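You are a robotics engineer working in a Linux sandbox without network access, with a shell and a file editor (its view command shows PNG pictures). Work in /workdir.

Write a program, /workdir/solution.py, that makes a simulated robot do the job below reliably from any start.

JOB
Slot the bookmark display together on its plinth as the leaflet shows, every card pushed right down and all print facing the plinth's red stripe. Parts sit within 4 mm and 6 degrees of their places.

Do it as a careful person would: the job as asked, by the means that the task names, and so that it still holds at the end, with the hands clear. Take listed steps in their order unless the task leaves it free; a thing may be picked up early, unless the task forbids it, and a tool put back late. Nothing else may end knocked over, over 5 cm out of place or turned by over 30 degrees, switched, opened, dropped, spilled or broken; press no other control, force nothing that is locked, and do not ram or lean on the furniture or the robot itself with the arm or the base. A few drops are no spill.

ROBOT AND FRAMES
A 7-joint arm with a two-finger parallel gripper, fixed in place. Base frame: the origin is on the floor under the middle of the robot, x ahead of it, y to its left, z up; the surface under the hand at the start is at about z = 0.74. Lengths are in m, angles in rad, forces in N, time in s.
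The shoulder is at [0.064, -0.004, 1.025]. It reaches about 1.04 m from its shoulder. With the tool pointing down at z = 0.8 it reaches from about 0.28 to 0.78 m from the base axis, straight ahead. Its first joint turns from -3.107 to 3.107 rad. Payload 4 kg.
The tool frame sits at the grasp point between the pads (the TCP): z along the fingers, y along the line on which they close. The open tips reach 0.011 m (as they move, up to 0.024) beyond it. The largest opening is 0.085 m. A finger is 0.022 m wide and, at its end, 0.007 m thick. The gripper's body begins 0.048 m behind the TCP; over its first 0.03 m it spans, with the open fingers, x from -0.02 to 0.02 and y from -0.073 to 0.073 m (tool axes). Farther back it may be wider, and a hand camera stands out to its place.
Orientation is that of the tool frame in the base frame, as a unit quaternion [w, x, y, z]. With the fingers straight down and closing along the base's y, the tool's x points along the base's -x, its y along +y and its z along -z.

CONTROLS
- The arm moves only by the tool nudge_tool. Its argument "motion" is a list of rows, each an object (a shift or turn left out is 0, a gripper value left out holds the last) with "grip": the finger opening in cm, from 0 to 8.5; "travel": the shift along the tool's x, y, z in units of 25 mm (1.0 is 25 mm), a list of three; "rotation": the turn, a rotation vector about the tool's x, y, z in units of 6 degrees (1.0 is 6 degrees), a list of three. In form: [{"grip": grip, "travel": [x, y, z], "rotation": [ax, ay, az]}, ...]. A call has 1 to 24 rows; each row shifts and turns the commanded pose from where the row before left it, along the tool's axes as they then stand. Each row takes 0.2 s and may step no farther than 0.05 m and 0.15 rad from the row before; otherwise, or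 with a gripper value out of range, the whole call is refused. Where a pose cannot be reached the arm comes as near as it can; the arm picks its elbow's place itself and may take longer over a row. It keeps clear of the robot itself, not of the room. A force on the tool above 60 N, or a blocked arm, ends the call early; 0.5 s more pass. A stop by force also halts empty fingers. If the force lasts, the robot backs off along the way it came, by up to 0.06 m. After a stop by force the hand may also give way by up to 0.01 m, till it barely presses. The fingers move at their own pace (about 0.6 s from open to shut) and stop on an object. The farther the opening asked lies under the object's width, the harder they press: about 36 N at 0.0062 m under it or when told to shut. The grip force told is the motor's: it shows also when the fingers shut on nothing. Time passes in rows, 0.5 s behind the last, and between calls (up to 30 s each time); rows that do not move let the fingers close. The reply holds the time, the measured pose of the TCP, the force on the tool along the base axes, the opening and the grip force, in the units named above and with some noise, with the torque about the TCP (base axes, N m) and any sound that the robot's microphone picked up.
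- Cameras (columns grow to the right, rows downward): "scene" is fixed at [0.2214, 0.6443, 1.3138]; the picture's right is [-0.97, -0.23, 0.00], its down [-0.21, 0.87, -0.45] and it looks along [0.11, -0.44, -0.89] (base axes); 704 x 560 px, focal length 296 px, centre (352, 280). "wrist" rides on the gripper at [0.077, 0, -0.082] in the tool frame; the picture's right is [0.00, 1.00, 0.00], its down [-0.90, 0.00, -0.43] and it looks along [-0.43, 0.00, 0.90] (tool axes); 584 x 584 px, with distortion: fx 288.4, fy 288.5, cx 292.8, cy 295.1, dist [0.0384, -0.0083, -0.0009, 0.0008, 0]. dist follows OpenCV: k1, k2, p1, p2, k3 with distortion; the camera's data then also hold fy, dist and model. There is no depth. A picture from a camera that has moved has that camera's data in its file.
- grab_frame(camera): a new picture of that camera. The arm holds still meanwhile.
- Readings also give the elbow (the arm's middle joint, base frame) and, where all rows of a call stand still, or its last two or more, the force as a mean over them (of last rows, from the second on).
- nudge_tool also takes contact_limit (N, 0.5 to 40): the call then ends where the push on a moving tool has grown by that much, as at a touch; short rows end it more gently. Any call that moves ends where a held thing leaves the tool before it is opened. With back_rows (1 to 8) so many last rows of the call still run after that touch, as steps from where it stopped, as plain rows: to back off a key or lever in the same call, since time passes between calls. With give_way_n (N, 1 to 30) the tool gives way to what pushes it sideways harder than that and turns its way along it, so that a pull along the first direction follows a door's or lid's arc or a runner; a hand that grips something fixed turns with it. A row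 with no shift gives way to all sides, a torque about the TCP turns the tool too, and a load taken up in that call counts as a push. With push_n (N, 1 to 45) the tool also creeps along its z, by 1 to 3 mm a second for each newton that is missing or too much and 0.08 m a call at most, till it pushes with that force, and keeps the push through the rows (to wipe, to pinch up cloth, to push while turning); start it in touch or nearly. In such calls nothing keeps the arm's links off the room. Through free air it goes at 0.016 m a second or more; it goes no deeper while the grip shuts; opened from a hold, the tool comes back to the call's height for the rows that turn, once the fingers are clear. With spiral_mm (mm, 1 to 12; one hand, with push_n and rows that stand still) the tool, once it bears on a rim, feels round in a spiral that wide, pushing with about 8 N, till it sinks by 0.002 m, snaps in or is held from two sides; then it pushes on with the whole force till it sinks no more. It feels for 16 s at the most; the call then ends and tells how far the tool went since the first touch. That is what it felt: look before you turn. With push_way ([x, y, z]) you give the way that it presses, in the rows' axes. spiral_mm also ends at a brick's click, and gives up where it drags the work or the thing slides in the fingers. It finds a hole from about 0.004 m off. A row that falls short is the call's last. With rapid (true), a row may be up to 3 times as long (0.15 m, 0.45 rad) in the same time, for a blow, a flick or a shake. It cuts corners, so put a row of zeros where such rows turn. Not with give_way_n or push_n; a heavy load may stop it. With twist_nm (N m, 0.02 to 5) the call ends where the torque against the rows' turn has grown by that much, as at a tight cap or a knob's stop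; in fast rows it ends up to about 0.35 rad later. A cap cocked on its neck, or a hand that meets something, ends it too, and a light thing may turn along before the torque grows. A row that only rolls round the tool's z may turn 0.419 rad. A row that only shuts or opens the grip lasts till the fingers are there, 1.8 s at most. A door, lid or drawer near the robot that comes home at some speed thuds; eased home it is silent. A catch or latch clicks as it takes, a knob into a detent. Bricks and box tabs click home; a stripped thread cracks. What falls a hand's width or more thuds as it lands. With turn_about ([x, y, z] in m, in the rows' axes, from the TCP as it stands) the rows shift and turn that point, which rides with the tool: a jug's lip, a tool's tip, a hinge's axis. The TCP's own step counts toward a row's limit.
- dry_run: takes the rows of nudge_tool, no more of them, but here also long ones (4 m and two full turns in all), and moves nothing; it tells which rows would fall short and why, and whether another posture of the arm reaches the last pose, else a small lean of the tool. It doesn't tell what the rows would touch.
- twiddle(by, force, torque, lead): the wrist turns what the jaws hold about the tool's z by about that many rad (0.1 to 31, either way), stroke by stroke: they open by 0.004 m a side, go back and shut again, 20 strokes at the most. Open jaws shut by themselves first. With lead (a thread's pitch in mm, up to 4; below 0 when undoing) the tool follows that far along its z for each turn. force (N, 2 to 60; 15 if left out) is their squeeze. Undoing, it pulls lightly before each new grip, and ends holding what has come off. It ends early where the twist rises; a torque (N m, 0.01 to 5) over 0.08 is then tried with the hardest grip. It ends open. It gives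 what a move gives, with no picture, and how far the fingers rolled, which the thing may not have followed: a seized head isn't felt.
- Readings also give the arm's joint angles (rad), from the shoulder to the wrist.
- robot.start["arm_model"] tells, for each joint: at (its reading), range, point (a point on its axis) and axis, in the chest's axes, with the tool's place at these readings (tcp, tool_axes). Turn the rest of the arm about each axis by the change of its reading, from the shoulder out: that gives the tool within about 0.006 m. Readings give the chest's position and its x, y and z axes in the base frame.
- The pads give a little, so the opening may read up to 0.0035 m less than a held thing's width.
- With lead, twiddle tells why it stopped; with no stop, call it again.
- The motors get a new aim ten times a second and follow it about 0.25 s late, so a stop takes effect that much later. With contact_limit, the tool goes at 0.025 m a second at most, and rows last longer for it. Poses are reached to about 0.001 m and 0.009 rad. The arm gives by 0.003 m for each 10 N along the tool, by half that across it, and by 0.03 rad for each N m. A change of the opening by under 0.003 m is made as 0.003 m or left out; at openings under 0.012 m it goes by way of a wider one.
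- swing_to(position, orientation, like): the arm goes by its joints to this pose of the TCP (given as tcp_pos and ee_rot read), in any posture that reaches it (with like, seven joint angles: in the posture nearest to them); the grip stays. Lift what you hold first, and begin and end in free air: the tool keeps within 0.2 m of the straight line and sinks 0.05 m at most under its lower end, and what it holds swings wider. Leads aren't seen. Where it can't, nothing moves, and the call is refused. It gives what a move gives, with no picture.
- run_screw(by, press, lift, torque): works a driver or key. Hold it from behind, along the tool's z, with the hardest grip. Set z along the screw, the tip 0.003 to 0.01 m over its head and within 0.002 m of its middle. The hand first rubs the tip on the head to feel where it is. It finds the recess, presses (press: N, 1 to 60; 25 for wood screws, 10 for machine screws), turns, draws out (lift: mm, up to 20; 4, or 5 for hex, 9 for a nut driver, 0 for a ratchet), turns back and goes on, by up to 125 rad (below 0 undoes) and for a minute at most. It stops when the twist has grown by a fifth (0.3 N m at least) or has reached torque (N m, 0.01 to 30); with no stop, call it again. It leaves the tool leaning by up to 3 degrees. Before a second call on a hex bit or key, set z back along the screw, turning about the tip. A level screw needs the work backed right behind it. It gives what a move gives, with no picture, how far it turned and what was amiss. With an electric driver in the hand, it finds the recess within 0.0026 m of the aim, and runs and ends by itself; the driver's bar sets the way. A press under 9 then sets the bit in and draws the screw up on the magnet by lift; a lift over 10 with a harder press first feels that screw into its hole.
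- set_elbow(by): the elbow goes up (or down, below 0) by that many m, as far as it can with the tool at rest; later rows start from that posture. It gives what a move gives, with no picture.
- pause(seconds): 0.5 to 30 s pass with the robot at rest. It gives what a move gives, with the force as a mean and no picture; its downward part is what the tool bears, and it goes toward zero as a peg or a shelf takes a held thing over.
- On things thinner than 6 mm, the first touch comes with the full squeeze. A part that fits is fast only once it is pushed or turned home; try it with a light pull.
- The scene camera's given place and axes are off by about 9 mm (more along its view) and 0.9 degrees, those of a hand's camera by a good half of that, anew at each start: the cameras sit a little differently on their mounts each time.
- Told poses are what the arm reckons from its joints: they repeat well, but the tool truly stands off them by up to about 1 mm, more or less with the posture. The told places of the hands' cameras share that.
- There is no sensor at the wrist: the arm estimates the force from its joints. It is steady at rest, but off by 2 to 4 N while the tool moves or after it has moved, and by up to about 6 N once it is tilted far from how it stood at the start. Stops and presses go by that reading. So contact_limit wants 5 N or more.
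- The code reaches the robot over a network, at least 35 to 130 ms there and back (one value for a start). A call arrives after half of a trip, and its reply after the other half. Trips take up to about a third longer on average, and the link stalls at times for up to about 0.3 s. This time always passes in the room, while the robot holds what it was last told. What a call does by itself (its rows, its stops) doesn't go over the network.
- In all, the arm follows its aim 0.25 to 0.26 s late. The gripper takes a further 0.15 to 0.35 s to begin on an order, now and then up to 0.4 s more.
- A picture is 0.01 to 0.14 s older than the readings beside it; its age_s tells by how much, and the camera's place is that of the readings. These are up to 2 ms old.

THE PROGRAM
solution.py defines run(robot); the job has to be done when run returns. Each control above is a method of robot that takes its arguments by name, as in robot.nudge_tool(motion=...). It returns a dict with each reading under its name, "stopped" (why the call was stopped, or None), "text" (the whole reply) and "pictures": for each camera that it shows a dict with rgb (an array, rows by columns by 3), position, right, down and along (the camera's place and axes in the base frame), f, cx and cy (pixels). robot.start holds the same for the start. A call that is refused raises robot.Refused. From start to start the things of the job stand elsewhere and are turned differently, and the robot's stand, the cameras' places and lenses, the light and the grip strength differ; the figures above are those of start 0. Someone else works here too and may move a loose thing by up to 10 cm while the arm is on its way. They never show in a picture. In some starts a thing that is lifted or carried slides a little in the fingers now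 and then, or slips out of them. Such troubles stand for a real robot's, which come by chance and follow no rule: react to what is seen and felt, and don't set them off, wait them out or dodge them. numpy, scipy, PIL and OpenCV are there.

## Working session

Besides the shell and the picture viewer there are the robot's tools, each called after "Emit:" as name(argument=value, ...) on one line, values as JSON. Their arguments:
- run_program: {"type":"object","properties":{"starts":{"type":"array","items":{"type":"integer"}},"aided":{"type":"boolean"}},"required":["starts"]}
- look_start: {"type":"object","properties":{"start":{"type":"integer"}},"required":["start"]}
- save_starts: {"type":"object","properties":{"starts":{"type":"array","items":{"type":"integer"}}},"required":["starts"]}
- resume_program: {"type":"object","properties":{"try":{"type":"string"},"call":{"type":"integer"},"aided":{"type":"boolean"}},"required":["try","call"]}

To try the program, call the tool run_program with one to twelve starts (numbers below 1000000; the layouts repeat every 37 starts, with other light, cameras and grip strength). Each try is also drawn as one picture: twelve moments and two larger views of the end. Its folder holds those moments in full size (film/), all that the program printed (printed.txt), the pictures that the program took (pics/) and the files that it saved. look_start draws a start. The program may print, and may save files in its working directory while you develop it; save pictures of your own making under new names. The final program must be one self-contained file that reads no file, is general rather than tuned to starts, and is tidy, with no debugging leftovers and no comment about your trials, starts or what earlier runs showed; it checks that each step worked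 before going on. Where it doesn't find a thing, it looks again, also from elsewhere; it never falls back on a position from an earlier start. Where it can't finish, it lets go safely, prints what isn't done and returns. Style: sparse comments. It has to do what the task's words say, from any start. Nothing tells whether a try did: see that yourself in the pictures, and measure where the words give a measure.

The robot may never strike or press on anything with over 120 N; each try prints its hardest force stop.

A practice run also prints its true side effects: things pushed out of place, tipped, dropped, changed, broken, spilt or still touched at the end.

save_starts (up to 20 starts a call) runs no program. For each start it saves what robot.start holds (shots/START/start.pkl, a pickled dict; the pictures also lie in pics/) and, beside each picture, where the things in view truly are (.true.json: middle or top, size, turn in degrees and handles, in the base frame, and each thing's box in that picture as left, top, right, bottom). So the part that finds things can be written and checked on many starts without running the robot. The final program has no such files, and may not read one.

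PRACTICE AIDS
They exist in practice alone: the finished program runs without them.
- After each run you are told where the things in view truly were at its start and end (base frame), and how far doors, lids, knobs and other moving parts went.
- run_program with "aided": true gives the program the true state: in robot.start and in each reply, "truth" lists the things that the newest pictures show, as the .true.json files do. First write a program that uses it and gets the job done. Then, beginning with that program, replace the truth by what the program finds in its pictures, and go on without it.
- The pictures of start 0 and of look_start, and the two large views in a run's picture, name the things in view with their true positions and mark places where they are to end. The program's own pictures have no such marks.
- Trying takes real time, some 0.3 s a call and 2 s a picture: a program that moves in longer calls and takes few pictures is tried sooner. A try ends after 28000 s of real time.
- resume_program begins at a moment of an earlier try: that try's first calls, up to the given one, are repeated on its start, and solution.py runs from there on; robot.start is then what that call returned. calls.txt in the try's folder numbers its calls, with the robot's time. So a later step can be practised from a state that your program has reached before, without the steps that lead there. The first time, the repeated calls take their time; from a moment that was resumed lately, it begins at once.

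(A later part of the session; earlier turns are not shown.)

```bash
cd /workdir; ls; wc -l src/*.py; cat mk; cat src/a_geom.py src/b_view.py
```

```text
dev
mk
mont.py
pics
runs
shots
solution.py
src
start0
tab.py
truth.pkl
v
  229 src/a_geom.py
  212 src/b_view.py
  213 src/c_arm.py
  156 src/d_find.py
  102 src/d_hunt.py
  215 src/d_plan.py
  509 src/e_job.py
 1636 total
#!/bin/bash
cd /workdir; cat src/*.py dev/dbg.py "$@" > solution.py
"""Slots the bookmark display together: two sides, three tiers, the divider and the header."""
from functools import cache, cached_property
from heapq import heappop, heappush
from itertools import islice, product

import cv2
import numpy as np
from scipy.ndimage import gaussian_filter, gaussian_filter1d
from scipy.optimize import least_squares
from scipy.spatial.transform import Rotation

MM = 0.001
DEG = np.pi / 180
TABLE_Z = 0.74
PLINTH_TOP = TABLE_Z + 0.012
GROOVE_FLOOR = TABLE_Z + 0.006


def pose(at=(0, 0, 0), turn=(0, 0, 0)):
    """A pose as a 4 by 4 matrix, or a stack of them."""
    T = np.zeros(max(np.shape(at)[:-1], np.shape(turn)[:-1]) + (4, 4))
    T[..., :3, :3] = Rotation.from_rotvec(np.array(turn, float)).as_matrix()
    T[..., :3, 3], T[..., 3, 3] = at, 1
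    return T


def flat_pose(x, y, z, yaw):
    return pose((x, y, z), (0, 0, yaw))


def inv(T):
    return np.linalg.inv(T)


def apply(T, points):
    """The points under a pose, or under each of a stack of poses."""
    return np.asarray(points) @ T[..., :3, :3].swapaxes(-1, -2) + (T[:3, 3] if T.ndim == 2 else T[:, None, :3, 3])


def turn_of(T):
    return Rotation.from_matrix(T[:3, :3]).as_rotvec()


def yaw_of(T):
    return np.arctan2(T[1, 0], T[0, 0])


def shifted(T, by):
    return pose(by) @ T


def unit(v):
    return v / np.maximum(np.linalg.norm(v, axis=-1, keepdims=True), 1e-12)


def wrap(angle):
    return (angle + np.pi) % (2 * np.pi) - np.pi


class Slab:
    """An outline in the x-z plane (mm, anticlockwise), thick along y."""

    CELL = 0.25 * MM

    def __init__(self, outline, thickness=4.0):
        self.outline = np.array(outline, float) * MM
        self.corners = np.insert(self.outline, 1, 0, axis=1)
        self.hull = np.insert(cv2.convexHull(np.float32(self.outline))[:, 0], 1, 0, axis=1).astype(float)
        self.middle = (self.hull.min(0) + self.hull.max(0)) / 2
        self.half = thickness * MM / 2
        self.low = self.outline.min(0) - 2 * MM
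        self.high = self.outline.max(0) + 2 * MM
        size = np.ceil((self.high - self.low) / self.CELL).astype(int) + 1
        filled = np.zeros(size[::-1], np.uint8)
        cv2.fillPoly(filled, [np.round((self.outline - self.low) / self.CELL).astype(np.int32)], 1)
        self.depth = self.CELL * (cv2.distanceTransform(filled, cv2.DIST_L2, 3)
                                  - cv2.distanceTransform(1 - filled, cv2.DIST_L2, 3))

    @cached_property
    def weight(self):
        """The centre of mass."""
        return self.face(5 * MM).mean(0)

    def depth_at(self, xz):
        """How far inside the outline the points lie."""
        cell = np.round((np.clip(xz, self.low, self.high) - self.low) / self.CELL).astype(int)
        return self.depth[cell[..., 1], cell[..., 0]]

    def distance(self, points):
        """How far outside the slab the points lie; below zero inside it."""
        xz = points[..., ::2]
        beyond = np.linalg.norm(xz - np.clip(xz, self.low, self.high), axis=-1)
        flat, across = beyond - self.depth_at(xz), np.abs(points[..., 1]) - self.half
        return np.where((flat > 0) & (across > 0), np.hypot(flat, across), np.maximum(flat, across))

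    def face(self, step):
        """A grid of points well inside the outline."""
        grid = np.stack(np.meshgrid(*(np.arange(a + 7 * MM, b, step) for a, b in zip(self.low, self.high))), -1)
        return np.insert(grid[self.depth_at(grid) > 3 * MM], 1, 0, axis=1)

    def rim(self, step, inset=0.0):
        """Points along the outline, with their directions."""
        points, ways = [], []
        for a, b in zip(self.outline, np.roll(self.outline, -1, 0)):
            length = np.linalg.norm(b - a) - 2 * inset
            count = int(round(length / step))
            way = unit(b - a)
            for i in range(count):
                x, z = a + way * (inset + (i + 0.5) * length / count)
                points.append((x, 0, z))
                ways.append((way[0], 0, way[1]))
        return np.array(points), np.array(ways)

    def blocks(self, points, eye):
        """Whether the slab stands between each point and the eye (all in its own frame)."""
        rays = eye - points
        rays[np.abs(rays) < 1e-9] = 1e-9
        skin = 0.3 * MM
        a = (np.array([self.low[0], skin - self.half, self.low[1]]) - points) / rays
        b = (np.array([self.high[0], self.half - skin, self.high[1]]) - points) / rays
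        enter = np.maximum(np.minimum(a, b).max(1), 0)
        leave = np.minimum(np.maximum(a, b).min(1), 1)
        crossing = np.flatnonzero(enter < leave)
        t = enter[crossing, None] + (leave - enter)[crossing, None] * np.linspace(0, 1, 32)
        along = points[crossing, None] + t[..., None] * rays[crossing, None]
        blocked = np.zeros(len(points), bool)
        blocked[crossing] = (self.depth_at(along[..., ::2]) > 2 * skin).any(1)
        return blocked


SLOT, FLARE, FLARE_DEPTH = 2.2, 5.2, 4.0
SIDE_X = 62.0
ROW_Y = (-48.0, -9.0, 29.0, 49.0)
TABS = ((-52.0, -32.0), (16.0, 50.0))
TAB_DEPTH = 11.0


def slot_from_below(x, depth):
    return [(x - FLARE, 0), (x - SLOT, FLARE_DEPTH), (x - SLOT, depth),
            (x + SLOT, depth), (x + SLOT, FLARE_DEPTH), (x + FLARE, 0)]


def slot_from_above(x, lip, floor):
    return [(x + FLARE, lip), (x + SLOT, lip - FLARE_DEPTH), (x + SLOT, floor),
            (x - SLOT, floor), (x - SLOT, lip - FLARE_DEPTH), (x - FLARE, lip)]


def side_outline():
    def top(x):
        return 81.0 + x * 35.0 / 64
    outline = [(-64, 0)]
    for a, b in TABS:
        outline += [(a, 0), (a, 3 - TAB_DEPTH), (a + 3, -TAB_DEPTH), (b - 3, -TAB_DEPTH), (b, 3 - TAB_DEPTH), (b, 0)]
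    outline += [(64, 0), (64, top(64))]
    for x, floor in zip(ROW_Y[::-1], (82, 50, 40, 27)):
        outline += [(x + FLARE, top(x + FLARE))] + slot_from_above(x, top(x - FLARE), floor)
    return outline + [(-64, top(-64))]


def cross_outline(slot_depth, top):
    return [(-78, 0)] + slot_from_below(-SIDE_X, slot_depth) + slot_from_below(SIDE_X, slot_depth) + [(78, 0)] + top


def tier_outline(height, slot_depth, floor):
    return cross_outline(slot_depth, [(78, height)] + slot_from_above(0, height, floor) + [(-78, height)])


def divider_outline():
    slots = [point for x, depth in zip(ROW_Y, (38.5, 55, 71)) for point in slot_from_below(x, depth)]
    return [(-63, 0)] + slots + [(43, 0), (43, 135), (20, 135), (-63, 81)]


def box(x0, x1, z0, z1):
    return [(x0, z0), (x1, z0), (x1, z1), (x0, z1)]


GROOVE = [(-20, -6), (20, -6), (20, 0), (12.3, 0), (12.3, 20), (2.3, 20), (2.3, 0),
          (-2.3, 0), (-2.3, 20), (-12.3, 20), (-12.3, 0), (-20, 0)]
OUTLINES = dict(side=side_outline(), divider=divider_outline(), yellow=tier_outline(69, 26, 38.5),
                orange=tier_outline(93, 39, 55), red=tier_outline(115, 49, 71),
                header=cross_outline(26, [(78, 129), (51, 145), (-51, 145), (-78, 129)]))
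PRINTED = ("yellow", "orange", "red", "header")
SLABS = {kind: Slab(outline) for kind, outline in OUTLINES.items()}
SLABS.update(groove=Slab(GROOVE, 140), block=Slab(box(-85, 85, -72, 72), 12), leaflet=Slab(box(-210, 210, 0, 297), 6))


def clearance(solids, points):
    """How far the points are from the nearest solid; solids are (kind, pose) pairs."""
    return np.min([SLABS[kind].distance(apply(inv(T), points)) for kind, T in solids if kind in SLABS], 0)


class Edges:
    """Points on a body's edges; each has a direction and the normals of the two faces that meet there.

    An edge of a white area also has the way toward its darker side."""

    def __init__(self, points, ways, first, second, darker=None):
        self.points, self.ways = np.array(points, float), np.array(ways, float)
        self.first, self.second = (np.broadcast_to(normal, self.points.shape) for normal in (first, second))
        self.darker = None if darker is None else np.array(darker, float)


def slab_edges(slab, above=-1.0):
    points, ways = slab.rim(2.5 * MM, 0.6 * MM)
    outward = np.cross(ways, (0, -1, 0))
    parts = [(points + (0, sign * slab.half, 0), ways, outward, np.tile((0, sign, 0), (len(points), 1)))
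             for sign in (-1, 1)]
    corners = slab.corners
    after = np.cross(unit(np.roll(corners, -1, 0) - corners), (0, -1, 0))
    for y in np.linspace(-1, 1, max(3, int(slab.half / (2 * MM)))) * (slab.half - 1.4 * MM):
        parts.append((corners + (0, y, 0), np.tile((0, 1, 0), (len(corners), 1)), np.roll(after, 1, 0), after))
    columns = [np.concatenate(column) for column in zip(*parts)]
    return Edges(*(column[columns[0][:, 2] > above] for column in columns))


def plinth_edges():
    marks = [(-85, 85, -72, 72, 1, 5), (-80, 80, -69.6, -64, -1, 2)]
    marks += [(x - SLOT, x + SLOT, a - 0.2, b + 0.2, -1, 1.5) for x in (-SIDE_X, SIDE_X) for a, b in TABS]
    points, ways, darker = [], [], []
    for x0, x1, y0, y1, sign, inset in marks:
        at, way = Slab(box(x0, x1, y0, y1)).rim(2.5 * MM, inset * MM)
        points.append(at[:, [0, 2, 1]])
        ways.append(way[:, [0, 2, 1]])
        darker.append(sign * np.cross(ways[-1], (0, 0, 1)))
    return Edges(np.concatenate(points), np.concatenate(ways), (0, 0, 1), (0, 0, 1), np.concatenate(darker))


EDGES = {kind: slab_edges(SLABS[kind]) for kind in (*OUTLINES, "leaflet")}
EDGES.update(plinth=plinth_edges(), groove=slab_edges(SLABS["groove"], above=0.019))


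class View:
    """A picture and its camera. `mount` is how the true camera sits against the told one."""

    def __init__(self, picture, tool_in_camera=None, opening=0.0):
        self.rgb = np.asarray(picture["rgb"], np.float32)
        self.focal = np.array([picture["f"], picture.get("fy", picture["f"])])
        self.centre = np.array([picture["cx"], picture["cy"]])
        self.dist = picture.get("dist", (0, 0, 0, 0, 0))
        self.told = pose(picture["position"])
        left, _, right = np.linalg.svd(np.column_stack([picture[key] for key in ("right", "down", "along")]))
        self.told[:3, :3] = left @ right
        self.tool = None if tool_in_camera is None else self.told @ tool_in_camera
        self.opening = opening
        self.mount = np.eye(4)

    @property
    def camera(self):
        return self.told @ self.mount

    def pixels(self, local):
        xy = local[..., :2] / np.maximum(local[..., 2:], 1e-3)
        x, y = np.clip(xy[..., 0], -1.8, 1.8), np.clip(xy[..., 1], -1.8, 1.8)
        k1, k2, p1, p2, k3 = self.dist
        r2 = x * x + y * y
        gain = 1 + r2 * (k1 + r2 * (k2 + r2 * k3))
        bent = np.stack([x * gain + 2 * p1 * x * y + p2 * (r2 + 2 * x * x),
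                         y * gain + p1 * (r2 + 2 * y * y) + 2 * p2 * x * y], -1)
        return bent * self.focal + self.centre

    def project(self, points):
        return self.pixels(apply(inv(self.camera), points))

    def in_frame(self, uv, margin=4):
        size = np.array(self.rgb.shape[1::-1])
        return ((uv > margin) & (uv < size - 1 - margin)).all(-1)

    def behind_hand(self, points):
        """Whether the fingers or their links may hide the points."""
        if self.tool is None:
            return np.zeros(points.shape[:-1], bool)
        eye = apply(inv(self.tool), self.camera[:3, 3])
        rays = apply(inv(self.tool), points) - eye
        hidden = np.zeros(points.shape[:-1], bool)
        gap = self.opening / 2
        for x in (0.013, 0.0, -0.013):
            t = (x - eye[0]) / np.minimum(rays[..., 0], -1e-6)
            y, z = np.abs(eye[1] + t * rays[..., 1]), eye[2] + t * rays[..., 2]
            width = gap + np.interp(z, (-0.045, -0.012, -0.008, 0.023), (0.07, 0.035, 0.018, 0.018))
            hidden |= (t < 1) & (z < 0.024) & (y < width)
        return hidden

    def sees(self, points, solids=()):
        """Which points are in plain view; solids are (kind, pose) pairs."""
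        seen = self.in_frame(self.project(points)) & ~self.behind_hand(points)
        for kind, T in solids:
            if kind in SLABS:
                back = inv(T)
                seen[seen] = ~SLABS[kind].blocks(apply(back, points[seen]), apply(back, self.camera[:3, 3]))
        return seen


def sample(image, uv, how=cv2.INTER_LINEAR):
    grid = np.asarray(uv, np.float32).reshape(len(uv), -1, 2)
    return cv2.remap(image, grid, None, how).reshape(uv.shape[:-1] + image.shape[2:])


class Trace:
    """The edges of one body that a view shows, with the picture's contrast across each.

    `place(values)` gives the body's pose in the camera's frame for the values under fit."""

    STEP = 0.25

    def __init__(self, view, edges, place, values, solids, reach):
        self.view, self.place, self.values = view, place, values
        T = place(values)
        to_eye = unit(inv(T)[:3, 3] - edges.points)
        facing = np.maximum((to_eye * edges.first).sum(1), (to_eye * edges.second).sum(1)) > 0.03
        keep = facing & view.sees(apply(view.camera @ T, edges.points), solids)
        self.points = edges.points[keep]
        self.uv = view.pixels(apply(T, self.points))
        along = unit(view.pixels(apply(T, self.points + 1e-4 * edges.ways[keep])) - self.uv)
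        self.across = along[:, ::-1] * (1, -1)
        self.offsets = np.arange(-reach - 2, reach + 2.01, self.STEP)
        self.contrast = np.zeros((len(self.points), len(self.offsets)))
        if not keep.any():
            return
        if edges.darker is not None:
            darker = view.pixels(apply(T, self.points + 1e-4 * edges.darker[keep])) - self.uv
            self.across *= np.sign((self.across * darker).sum(1))[:, None]
        line = self.uv[:, None] + self.offsets[:, None] * self.across[:, None]
        profile = sum(sample(view.rgb, line + k * along[:, None], cv2.INTER_CUBIC) for k in (-1, 0, 1)) / 3
        slope = gaussian_filter1d(profile, 0.7 / self.STEP, axis=1, order=1) / self.STEP
        level = gaussian_filter1d(profile.mean(2), 1.5 / self.STEP, axis=1) + 25
        if edges.darker is None:
            self.contrast = np.linalg.norm(slope, axis=2) / np.sqrt(3) / level
        else:
            self.contrast = np.maximum(-slope[..., 2], 0) / level / 2

    def shift(self, values):
        """How far across its edge each point moves when the values change."""
        return ((self.view.pixels(apply(self.place(values), self.points)) - self.uv) * self.across).sum(1)

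    def slopes(self):
        return np.column_stack([self.shift(self.values + 1e-6 * step) * 1e6 for step in np.eye(len(self.values))])

    def peaks(self, reach):
        """The offset of the clearest edge near each point, and whether there is one."""
        c = self.contrast
        top = (c[:, 1:-1] >= c[:, :-2]) & (c[:, 1:-1] > c[:, 2:]) & (np.abs(self.offsets[1:-1]) <= reach)
        merit = np.where(top, np.minimum(c[:, 1:-1], 0.12) * (1 - 0.5 * np.abs(self.offsets[1:-1]) / reach), 0)
        row, i = np.arange(len(c)), merit.argmax(1) + 1
        before, at, after = c[row, i - 1], c[row, i], c[row, i + 1]
        fine = 0.5 * (before - after) / np.minimum(before - 2 * at + after, -1e-9)
        return self.offsets[i] + self.STEP * np.clip(fine, -1, 1), top[row, i - 1] & (at > 0.025)


def scan(traces, spans):
    """The change of the values, within the spans, that lays the most edges on the pictures' contrast."""
    contrast = np.concatenate([trace.contrast for trace in traces])
    every = len(contrast) // 600 + 1
    merit = np.float32(contrast / (contrast + 0.06))[::every]
    slopes = np.float32(np.concatenate([trace.slopes() for trace in traces])[::every] * spans)
    random = np.random.default_rng(0)

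    def totals(trials, blur):
        table = gaussian_filter1d(merit, blur / Trace.STEP, axis=1)
        table[:, [0, -1]] = 0.15
        at = np.clip((np.float32(trials) @ slopes.T - traces[0].offsets[0]) / Trace.STEP + 0.5, 0, table.shape[1] - 1)
        return table[np.arange(len(table)), at.astype(int)].sum(-1)

    best = random.uniform(-1, 1, (6000, len(spans)))
    best = best[np.argsort(-totals(best, 2))[:40]]
    for size in (3, 2, 1.5, 1, 0.7, 0.5):
        shape = np.linalg.cholesky(np.linalg.inv(slopes.T @ slopes / max(len(slopes), 1) / size ** 2 + 9 * np.eye(len(spans))))
        steps = random.normal(0, 0.5, (40, len(spans))) @ shape.T
        trials = np.clip(best[:, None] + np.vstack([0 * spans, steps]), -1, 1)
        total = totals(trials, max(0.5 * size, 0.5))
        best = trials[np.arange(len(best)), total.argmax(1)]
    return best[total.max(1).argmax()] * spans


def put(T, parts):
    """Parts, as (kind, pose) pairs, taken from the frame T to the frame that T stands in."""
    return [(kind, T @ local) for kind, local in parts]


class Fit:
    """The pose of a body, made of parts, that lays its edges on those in the views.

    `spans` is how far to scan from the guess and `spread` how far from it the body is likely to be,
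    each along and about the body's axes. `share` of the `count` edge points in view were found."""

    def __init__(self, views, parts, guess, spans, spread, others=()):
        def placer(view, local):
            start = inv(view.camera) @ guess
            return lambda values: start @ pose(values[:3], values[3:]) @ local

        def traces_at(values, reach):
            solids = put(guess @ pose(values[:3], values[3:]), parts) + list(others)
            return [Trace(view, EDGES[kind], placer(view, local), values, solids, reach)
                    for view in views for kind, local in parts if kind in EDGES]

        values = np.zeros(6)
        if np.any(spans):
            scale = max(view.focal[0] / np.linalg.norm(view.camera[:3, 3] - guess[:3, 3]) for view in views)
            values = scan(traces_at(values, scale * (1.5 * max(spans[:3]) + 0.1 * max(spans[3:]))), np.array(spans))
        for reach in (3, 2, 1.5):
            traces = traces_at(values, reach)
            offsets, found = (np.concatenate(column) for column in zip(*(trace.peaks(reach) for trace in traces)))
            slopes = np.concatenate([trace.slopes() for trace in traces])
            change = np.zeros(6)
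            for _ in range(6):
                weighted = slopes.T * found / (1 + ((offsets - slopes @ change) / (0.3 * reach)) ** 2)
                change = np.linalg.solve(weighted @ slopes + np.diag(np.power(spread, -2.0)),
                                         weighted @ offsets - values / np.square(spread))
            values = values + change
        self.values, self.pose = values, guess @ pose(values[:3], values[3:])
        self.count = len(found)
        self.share = np.sum(found & (np.abs(offsets - slopes @ change) < 0.9)) / max(self.count, 1)

    def good(self, share=0.7, count=40):
        return self.share >= share and self.count >= count


def fit_standing(views, parts, guess, span, others=()):
    """The fit of a body that stands on the table."""
    return Fit(views, parts, guess, (span, span, 0, 0, 0, span / 0.12), (0.05, 0.05, 0.5 * MM, 1e-4, 1e-4, 0.5), others)


def calibrate(views, seen_at):
    """The hand camera's seat on its mount and the plinth's pose, from where each view seems to show the plinth.

    Also gives the misfit in pixels, which is large if the plinth was moved in between."""
    points = EDGES["plinth"].points[::6]
    shown = [points[view.sees(apply(T, points))] for view, T in zip(views, seen_at)]
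    pixels = [view.project(apply(T, at)) for view, T, at in zip(views, seen_at, shown)]
    start = flat_pose(*seen_at[-1][:2, 3], PLINTH_TOP, yaw_of(seen_at[-1]))

    def poses(v):
        return pose(v[:3], v[3:6]), start @ flat_pose(v[6], v[7], 0, v[8])

    def misses(v):
        mount, plinth = poses(v)
        return np.concatenate([(view.pixels(apply(inv(view.told @ mount) @ plinth, at)) - uv).ravel()
                               for view, at, uv in zip(views, shown, pixels)])

    spread = np.repeat((4 * MM, 0.4 * DEG, 1.0), 3)
    best = least_squares(lambda v: np.r_[misses(v) / 2, v / spread], np.zeros(9), x_scale=0.01).x
    return *poses(best), np.sqrt(np.mean(misses(best) ** 2))
```

```bash
cd /workdir; cat src/c_arm.py src/d_find.py
```

```text
POLE_AZIMUTH = 1.35


def reading_pose(reading):
    w, x, y, z = reading["ee_rot"]
    return pose(reading["tcp_pos"], Rotation.from_quat([x, y, z, w]).as_rotvec())


def pointing_down(at, heading, pitch=0.0):
    """The tool with its x along the heading; a pitch swings the fingers toward that heading."""
    return flat_pose(*at, heading) @ pose(turn=(np.pi, 0, 0)) @ pose(turn=(0, pitch, 0))


def fingertip(opening):
    """How far beyond the TCP the tips reach."""
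    return np.sqrt(0.0571 ** 2 - (opening / 2 - 0.0054) ** 2) - 0.0325


@cache
def hand_spheres(opening):
    """The middles and radii of spheres that stand for the hand, its cameras and the wrist."""
    gap, tip = opening / MM / 2, fingertip(opening) / MM
    finger = [(x, gap + 3.25, tip - z, 3.25) for x in (-7.75, 0, 7.75) for z in (3.25, 10, 17, 25, 34)]
    finger += [(x, gap + 8, tip - z, 4.5) for x in (-3.5, 3.5) for z in (10.5, 19, 28, 36)]
    outer = [(gap + 8, tip - 41), (gap + 26, tip - 51), (56 + gap / 6, -64 - gap / 2)]
    finger += [(x, y, z, 8) for x in (-6, 6) for a, b in zip(outer, outer[1:]) for y, z in np.linspace(a, b, 4)[1:]]
    finger += [(x, y, z, 8) for x in (-13, 13) for y, z in np.linspace((gap + 7, tip - 45), (13, -55), 4)]
    finger += [(0, 45, -80, 20), (60, 25, -165, 32)]
    body = [(80, 0, -100, 32), (0, 0, -90, 42)] + [(0, 0, z, 55) for z in range(-135, -330, -45)]
    spheres = np.vstack([finger, np.multiply(finger, (1, -1, 1, 1)), body]) * MM
    return spheres[:, :3], spheres[:, 3]


def zyz(matrix):
    """Euler angles about z, y and z."""
    return (np.arctan2(matrix[1, 2], matrix[0, 2]), np.arccos(np.clip(matrix[2, 2], -1, 1)),
            np.arctan2(matrix[2, 1], -matrix[2, 0]))


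class Arm:
    """Moves the tool to poses in the base frame, keeping count of the pose that the robot aims at."""

    def __init__(self, robot):
        self.robot = robot
        self.reading = robot.start
        self.aim = self.tool
        self.mount = np.eye(4)
        self.tool_seats = []
        self.model = model = robot.start["arm_model"]
        self.chest = np.array(robot.start["chest position"])
        points = np.array(model["point"])
        self.shoulder = self.chest + (points[0][0], points[0][1], points[1][2])
        self.upper, self.fore, self.hand = (np.linalg.norm(a - b) for a, b in (
            (points[3], points[1]), (points[5], points[3]), (model["tcp"], points[5])))
        self.limits = np.array(model["range"])

    @property
    def tool(self):
        return reading_pose(self.reading)

    @property
    def force(self):
        return np.array(self.reading["wrist_force"])

    def azimuth(self, point):
        return np.arctan2(point[1] - self.shoulder[1], point[0] - self.shoulder[0])

    def slack(self, T):
        """How much farther the arm could stretch at this pose."""
        return self.upper + self.fore - np.linalg.norm(apply(T, (0, 0, -self.hand)) - self.shoulder)

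    def joints(self, T, swivel=0.0):
        """Joint angles for a pose, with the elbow swung aside from straight up by the swivel."""
        reach = apply(T, (0, 0, -self.hand)) - self.shoulder
        span = np.clip(np.linalg.norm(reach), 0.15, self.upper + self.fore - 1e-4)
        side = Rotation.from_rotvec(swivel * unit(reach)).apply(unit(np.cross((0, 0, 1), reach)))
        lift = np.arccos((self.upper ** 2 + span ** 2 - self.fore ** 2) / (2 * self.upper * span))
        bend = np.arccos((span ** 2 - self.upper ** 2 - self.fore ** 2) / (2 * self.upper * self.fore))
        upper = Rotation.from_rotvec(-lift * side).apply(unit(reach))
        frame = np.column_stack([np.cross(side, upper), side, upper])
        q1, q2, q3 = zyz(frame)
        if abs(q3) > np.pi / 2:
            q1, q2, q3 = wrap(q1 + np.pi), -q2, wrap(q3 + np.pi)
        q5, q6, q7 = zyz((frame @ pose(turn=(0, bend, 0))[:3, :3]).T @ T[:3, :3])
        return np.array([q1, q2, -q3, bend, -q5, q6, wrap(np.pi - q7)])

    def tool_for(self, joints):
        T, tool = pose(self.chest), pose(self.model["tcp"])
        tool[:3, :3] = np.transpose(self.model["tool_axes"])
        for angle, at, point, axis in zip(joints, self.model["at"], self.model["point"], self.model["axis"]):
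            T = T @ pose(point, (angle - at) * unit(np.array(axis))) @ inv(pose(point))
        return T @ tool

    def rows(self, start, end, step):
        turn = turn_of(inv(start) @ end)
        shift = end[:3, 3] - start[:3, 3]
        count = max(1, int(np.ceil(max(np.linalg.norm(shift) / step, np.linalg.norm(turn) / min(0.14, 8 * step)))))
        stops = [shifted(start, shift * i / count) @ pose(turn=turn * i / count) for i in range(count + 1)]
        return [({"travel": ((inv(a) @ b)[:3, 3] / 0.025).tolist(), "rotation": (turn / count / (6 * DEG)).tolist()}, b)
                for a, b in zip(stops, stops[1:])]

    def move(self, *targets, step=0.035, **options):
        """Straight lines through the targets. False if a touch, a lost grip or the arm's reach ended the move."""
        plan = [row for a, b in zip((self.aim,) + targets, targets) for row in self.rows(a, b, step)]
        for first in range(0, len(plan), 24):
            rows, stops = zip(*plan[first:first + 24])
            self.reading = self.robot.nudge_tool(motion=list(rows), **options)
            path, self.aim = (self.aim,) + stops, stops[-1]
            if self.reading["stopped"] or "out of reach" in self.reading["text"]:
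                self.aim = self.nearest_on(path) if "row's line" in self.reading["text"] else self.tool
                return False
        return True

    def nearest_on(self, path):
        at = self.tool[:3, 3]
        near = []
        for a, b in zip(path, path[1:]):
            way = b[:3, 3] - a[:3, 3]
            share = np.clip((at - a[:3, 3]) @ way / max(way @ way, 1e-12), -1, 1)
            near.append(shifted(a, share * way) @ pose(turn=max(share, 0) * turn_of(inv(a) @ b)))
        return min(near, key=lambda T: np.linalg.norm(T[:3, 3] - at))

    def posture(self, T):
        """The joint angles for a pose that best keep the joints off their stops and the elbow off the stand's pole."""
        def cost(option):
            swivel, q = option
            near_stops = np.abs(q[3:]) - self.limits[3:, 1] + (0.15, 0.5, 0.2, 0.6)
            excess = np.maximum(np.r_[near_stops, q[0] - POLE_AZIMUTH, 0.4 - q[5]], 0)
            return swivel ** 2 + 6 * excess @ excess + 0.04 * abs(q[6] - self.reading["joint angles"][6])

        return min(((swivel, self.joints(T, swivel)) for swivel in np.arange(-12, 13) * 0.1), key=cost)[1]

    def can_reach(self, T):
        return self.slack(T) > 0.012 and (np.abs(self.posture(T)) < self.limits[:, 1] - 0.15).all()

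    def swing(self, T, like=None):
        """Goes by the joints, which also makes the robot's aim exact again. For free air only."""
        x, y, z, w = Rotation.from_matrix(T[:3, :3]).as_quat()
        like = np.clip(self.posture(T) if like is None else like, *self.limits.T)
        try:
            self.reading = self.robot.swing_to(position=T[:3, 3].tolist(), orientation=[w, x, y, z], like=like.tolist())
        except self.robot.Refused:
            return False
        self.aim = T if np.linalg.norm(self.tool[:3, 3] - T[:3, 3]) < 1.8 * MM else self.tool
        return not self.reading["stopped"]

    def raised(self, T, height):
        return self.within_reach(shifted(T, (0, 0, max(height - T[2, 3], 0))))

    def go(self, T, height):
        """Up to a height, across by the joints (if need be, in stages) and down to the pose."""
        if self.aim[2, 3] < height - 0.005:
            self.move(self.raised(self.aim, height))
        over = self.raised(T, height)
        if not self.swing(over):
            for joints in np.linspace(self.reading["joint angles"], self.posture(over), 6)[1:-1]:
                self.swing(self.raised(self.tool_for(joints), height), joints)
            if not self.swing(over):
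                return self.travel(T, height)
        return T[2, 3] >= height or self.move(self.within_reach(T))

    def within_reach(self, T, pivot=(0, 0, 0)):
        """The pose, with the wrist leaning toward the robot about the pivot as far as it takes to get there."""
        azimuth = self.azimuth(T[:3, 3])
        axis = T[:3, :3].T @ (np.sin(azimuth), -np.cos(azimuth), 0)
        for angle in np.arange(0, 40, 0.5) * DEG:
            lean = T @ pose(pivot, axis * angle) @ inv(pose(pivot))
            if self.slack(lean) >= 7 * MM:
                break
        return lean

    def polar(self, T, roll=0.0):
        """Azimuth, radius, height, heading against the azimuth (the one nearest to the wrist's roll) and tilt."""
        azimuth = self.azimuth(T[:3, 3])
        heading = np.arctan2(T[1, 0] + T[0, 1], T[0, 0] - T[1, 1])
        tilt = turn_of(inv(pointing_down(T[:3, 3], heading)) @ T)
        radius = np.linalg.norm((T[:3, 3] - self.shoulder)[:2])
        return np.r_[azimuth, radius, T[2, 3], roll + wrap(heading - azimuth - roll), tilt]

    def from_polar(self, azimuth, radius, z, heading, *tilt):
        x, y = self.shoulder[:2] + radius * np.array([np.cos(azimuth), np.sin(azimuth)])
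        return self.within_reach(pointing_down((x, y, z), azimuth + heading) @ pose(turn=tilt))

    def travel(self, T, height=0.0):
        """Up to a height, round the base and down to the pose; the wrist never rolls through its stop."""
        here = self.polar(self.aim, self.reading["joint angles"][6])
        there = self.polar(T, self.posture(T)[6])
        up, over = (np.r_[stop[:2], max(stop[2], height), stop[3:]] for stop in (here, there))
        path = []
        for a, b in ((here, up), (up, over), (over, there)):
            count = int(np.ceil(np.max(np.abs(b - a) / (0.05, 0.03, 0.04, 0.09, 0.07, 0.07, 0.07)) - 0.01))
            path += [self.from_polar(*(a + (b - a) * (i + 1) / count)) for i in range(count)]
        return self.move(*path, step=0.048) if path else True

    def feel_down(self, force, spiral_mm):
        way = self.aim[:3, :3].T @ (0, 0, -1)
        self.reading = self.robot.nudge_tool(motion=[{}] * 3, push_n=force, push_way=way.tolist(), spiral_mm=spiral_mm)
        self.aim = self.tool

    def grip(self, opening):
        self.reading = self.robot.nudge_tool(motion=[{"grip": opening * 100}])

    def look(self):
        picture = self.robot.grab_frame(camera="wrist")["pictures"]["wrist"]
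        if len(self.tool_seats) < 12:
            seat = inv(View(picture).told) @ self.tool
            self.tool_seats.append(np.r_[seat[:3, 3], turn_of(seat)])
        seat = np.mean(self.tool_seats, 0)
        view = View(picture, pose(seat[:3], seat[3:]), self.reading["opening"])
        view.mount = self.mount
        return view


# Logs of red over green and of blue over green, against the table's, and how far they may stray.
HUES = dict(side=(-0.81, 0.18, 0.2), yellow=(0.13, -0.89, 0.2), orange=(0.49, -0.55, 0.17), red=(0.85, 0.08, 0.2),
            header=(-0.44, 0.52, 0.2), divider=(-0.09, 0.17, 0.07), plinth=(-0.09, 0.17, 0.07), stripe=(0.45, 0.14, 0.2),
            leaflet=(-0.09, 0.2, 0.08), kraft=(0.03, -0.08, 0.15), wood=(0, 0, 0.1))


def likeness(view, hue):
    """How like the hue each pixel is, from 0 to 1. The table is the yellowest large area in view."""
    logs = np.log(cv2.GaussianBlur(view.rgb, (0, 0), 0.8) + 8)
    chroma = logs[..., ::2] - logs[..., 1:2]
    bright = logs[..., 1] >= min(np.log(70), np.median(logs[..., 1]))
    wood = bright & (np.abs(chroma[..., 1] - np.percentile(chroma[bright, 1], 25)) < 0.08)
    table, level = np.median(chroma[wood], 0), np.median(logs[..., 1][wood])
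    *centre, spread = HUES[hue]
    like = np.exp(-0.5 * np.sum((chroma - table - centre) ** 2, 2) / spread ** 2)
    floor = {"divider": -0.65, "plinth": -0.1, "leaflet": -0.4}.get(hue)
    return np.float32(like if floor is None else like * np.clip((logs[..., 1] - level - floor) / 0.2, 0, 1))


def blend(views, likes, points):
    """The mean likeness at the points, over the views that show them."""
    uvs = [view.project(points) for view in views]
    seen = [view.in_frame(uv) & ~view.behind_hand(points) for view, uv in zip(views, uvs)]
    return sum(sample(like, uv) * shown for like, uv, shown in zip(likes, uvs, seen)) / np.maximum(sum(seen), 1)


def table_edge(views, azimuth):
    """The pose of the table's near edge, with x along it and y across the table."""
    across = np.arange(0.15, 0.6, 2 * MM)
    grid = np.stack(np.meshgrid(np.arange(-0.4, 0.4, 0.01), across, TABLE_Z), -1)[:, :, 0]
    likes = [np.minimum(2 * likeness(view, "wood"), 1) for view in views]
    yaws = azimuth + np.arange(-120, -60, 0.5) * DEG
    wood = np.array([blend(views, likes, apply(flat_pose(0, 0, 0, yaw), grid)).mean(1) for yaw in yaws])
    rise = gaussian_filter1d(wood, 1.5, order=1)
    turn, step = np.unravel_index(rise.argmax(), rise.shape)
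    return flat_pose(0, 0, TABLE_Z, yaws[turn]) @ pose((0, across[step], 0))


def marks_of(kind, T):
    """Points that show a part's colour and points just outside of it, as (hue, point, weight)."""
    if kind == "plinth":
        grid = np.array([(x, y, 0) for x in (-94, -76, -40, 0, 40, 76, 94) for y in (-81, -57, -20, 20, 63, 81)]) * MM
        outside = (np.abs(grid[:, :2]) > (0.085, 0.072)).any(1)
        groups = [(kind, grid[~outside], 1), (kind, grid[outside], -1),
                  ("stripe", [(x * MM, -66.8 * MM, 0) for x in range(-70, 71, 20)], 1)]
    elif kind == "leaflet":
        grid = np.array([(x, 0, z) for x in (-225, *range(-195, 196, 65), 225) for z in (-15, 15, 60, 120)]) * MM
        inside = SLABS[kind].distance(grid) < 0
        groups = [(kind, grid[inside], 1), (kind, grid[~inside], -1)]
    else:
        heights = np.arange(0.78, 0.98, 0.012) - T[2, 3]
        grid = np.array([(x, 0, z) for x in np.arange(-7, 8) * 0.012 for z in heights])
        depth = SLABS[kind].depth_at(grid[:, ::2])
        outside = np.array([cv2.pointPolygonTest(cv2.convexHull(np.float32(OUTLINES[kind])), (x / MM, z / MM), True)
                            for x, _, z in grid])
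        groups = [(kind, grid[(depth > 4 * MM) & (outside < 22)], 1), (kind, grid[(outside < -3) & (outside > -15)], -1)]
    trust = 0.25 if kind == "divider" else 1
    return [(hue, point, trust * sign / len(points)) for hue, points, sign in groups for point in apply(T, points)]


def search(views, parts, height, centre, radius, count=4):
    """The likeliest poses, by colour, of a body that stands upright within the radius of the centre."""
    cell, pad = 5 * MM, 50
    half = int(radius / cell)
    axis = np.arange(-half - pad, half + pad + 1) * cell
    floor = np.stack(np.meshgrid(axis + centre[0], axis + centre[1], 0, indexing="ij"), -1)[:, :, 0]
    marks = [mark for kind, T in put(pose((0, 0, height)), parts) if kind in HUES for mark in marks_of(kind, T)]
    likes = {hue: [likeness(view, hue) for view in views] for hue in {mark[0] for mark in marks}}
    layers = {(hue, level): np.float32(blend(views, likes[hue], floor + (0, 0, level * MM)))
              for hue, level in {(hue, round(point[2] / MM)) for hue, point, _ in marks}}
    yaws = np.arange(0, 360, 3) * DEG
    size = 2 * half + 1
    scores = np.zeros((len(yaws), size, size), np.float32)
    for score, yaw in zip(scores, yaws):
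        turned = apply(flat_pose(0, 0, 0, yaw), [point for _, point, _ in marks])
        for (hue, point, weight), (i, j) in zip(marks, np.round(turned[:, :2] / cell).astype(int) + pad):
            score += np.float32(weight) * layers[hue, round(point[2] / MM)][i:i + size, j:j + size]
    poses = []
    for _ in range(count):
        k, i, j = np.unravel_index(scores.argmax(), scores.shape)
        poses.append(flat_pose(*floor[i + pad, j + pad, :2], height, yaws[k]))
        scores[np.abs(wrap(yaws - yaws[k])) < 10 * DEG, max(i - 3, 0):i + 4, max(j - 3, 0):j + 4] = -1
    return poses


class Hold:
    """A card between the fingers, seen edge-on. The flutes and corners of its cut edge, and the tip of
    its silhouette, show how it has slid since the first view.

    A slide is a shift along the tool's x, y and z and a turn about its y."""

    ANGLES = np.arange(-32, 18, 0.1) * DEG
    LIKELY = np.array([0.6 * MM, MM, 0.02, 1 * DEG])

    def __init__(self, view, kind, card):
        card = pose(turn=np.cross(card[:3, 1] * np.sign(card[1, 1]), (0, 1, 0))) @ card
        self.first = self.card = card = shifted(card, (0, -card[1, 3], 0))
        self.slide, self.match = np.zeros(4), 1.0
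        self.corners = apply(card, SLABS[kind].corners)
        self.eye = apply(inv(view.tool), view.camera[:3, 3]) * (1, 0, 1)
        rim = apply(card, SLABS[kind].rim(0.05 * MM)[0])
        bins = np.round(self.bearing(rim) / (0.25 * DEG))
        order = np.lexsort((np.linalg.norm(rim - self.eye, axis=1), bins))
        band = rim[order[np.unique(bins[order], return_index=True)[1]]][:-5]
        band = band[(band[:, 0] > 0.016) & (self.bearing(band) > -52 * DEG)]
        self.band = band + np.array([(0, y, 0) for y in (-MM, 0, MM)])[:, None]
        self.pattern = self.patterns(view, self.grey(view), self.slide[None])[0]

    def bearing(self, points):
        rays = points - self.eye
        return np.arctan2(rays[..., 0], rays[..., 2])

    @staticmethod
    def moved(points, slides):
        x, y, z = points.reshape(-1, 3).T.astype(np.float32)
        along, across, down, turn = slides.T[:, :, None].astype(np.float32)
        return np.stack([along + x * np.cos(turn) + z * np.sin(turn), across + y,
                         down + z * np.cos(turn) - x * np.sin(turn)], -1)

    @staticmethod
    def grey(view):
        return np.log(cv2.GaussianBlur(view.rgb.mean(2), (0, 0), 0.8) + 15)

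    def patterns(self, view, grey, slides):
        level = sample(grey, view.pixels(apply(inv(view.camera) @ view.tool, self.moved(self.band, slides))))
        level = level.reshape(-1, self.band.shape[1])
        return unit((level - cv2.GaussianBlur(level, (0, 1), 10)).reshape(len(slides), -1))

    def tips(self, view, slides):
        """How clearly the picture shows the card's silhouette ending where each slide has it end."""
        fan = self.eye + 0.15 * np.column_stack([np.sin(self.ANGLES), 0 * self.ANGLES, np.cos(self.ANGLES)])
        lines = fan + np.array([(0, y, 0) for y in (-0.008, 0, 0.008)])[:, None]
        left, middle, right = np.log(sample(view.rgb, view.project(apply(view.tool, lines))) + 15)
        odd = np.minimum(np.minimum(*(np.linalg.norm(middle - beside, axis=1) for beside in (left, right))), 0.8)
        ending = np.convolve(odd, np.repeat((-1, 0, 1), (15, 1, 15)) / 15, "same")
        return np.interp(self.bearing(self.moved(self.corners, slides)).max(1), self.ANGLES[15:-15], ending[15:-15])

    def update(self, view):
        grey = self.grey(view)

        def merits(slides):
            return self.patterns(view, grey, slides) @ self.pattern - 0.012 * np.log1p((slides / self.LIKELY) ** 2).sum(1)

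        def grid(spans, counts):
            return np.stack(np.meshgrid(*map(np.linspace, -spans, spans, counts)), -1).reshape(-1, 4)

        slides = grid(np.array([1.5 * MM, 0, 0.024, 8 * DEG]), (5, 1, 61, 21)) + (0, 0, 0.015, 0)
        slides = np.vstack([self.slide, slides[np.argsort(-merits(slides) - 0.25 * self.tips(view, slides))[:12]]])
        for size in (1, 1, 0.5, 0.5, 0.25, 0.25, 0.12):
            near = slides[:, None] + grid(size * np.array([0.5 * MM, 0.4 * MM, 0.5 * MM, 0.5 * DEG]), (3, 3, 3, 3))
            slides = near[np.arange(len(slides)), merits(near.reshape(-1, 4)).reshape(len(slides), -1).argmax(1)]
        self.slide = slides[np.argmax(merits(slides) + 0.25 * self.tips(view, slides))]
        self.match = self.patterns(view, grey, self.slide[None])[0] @ self.pattern
        self.card = pose(self.slide[:3] * (1, 0, 1), (0, self.slide[3], 0)) @ self.first
```

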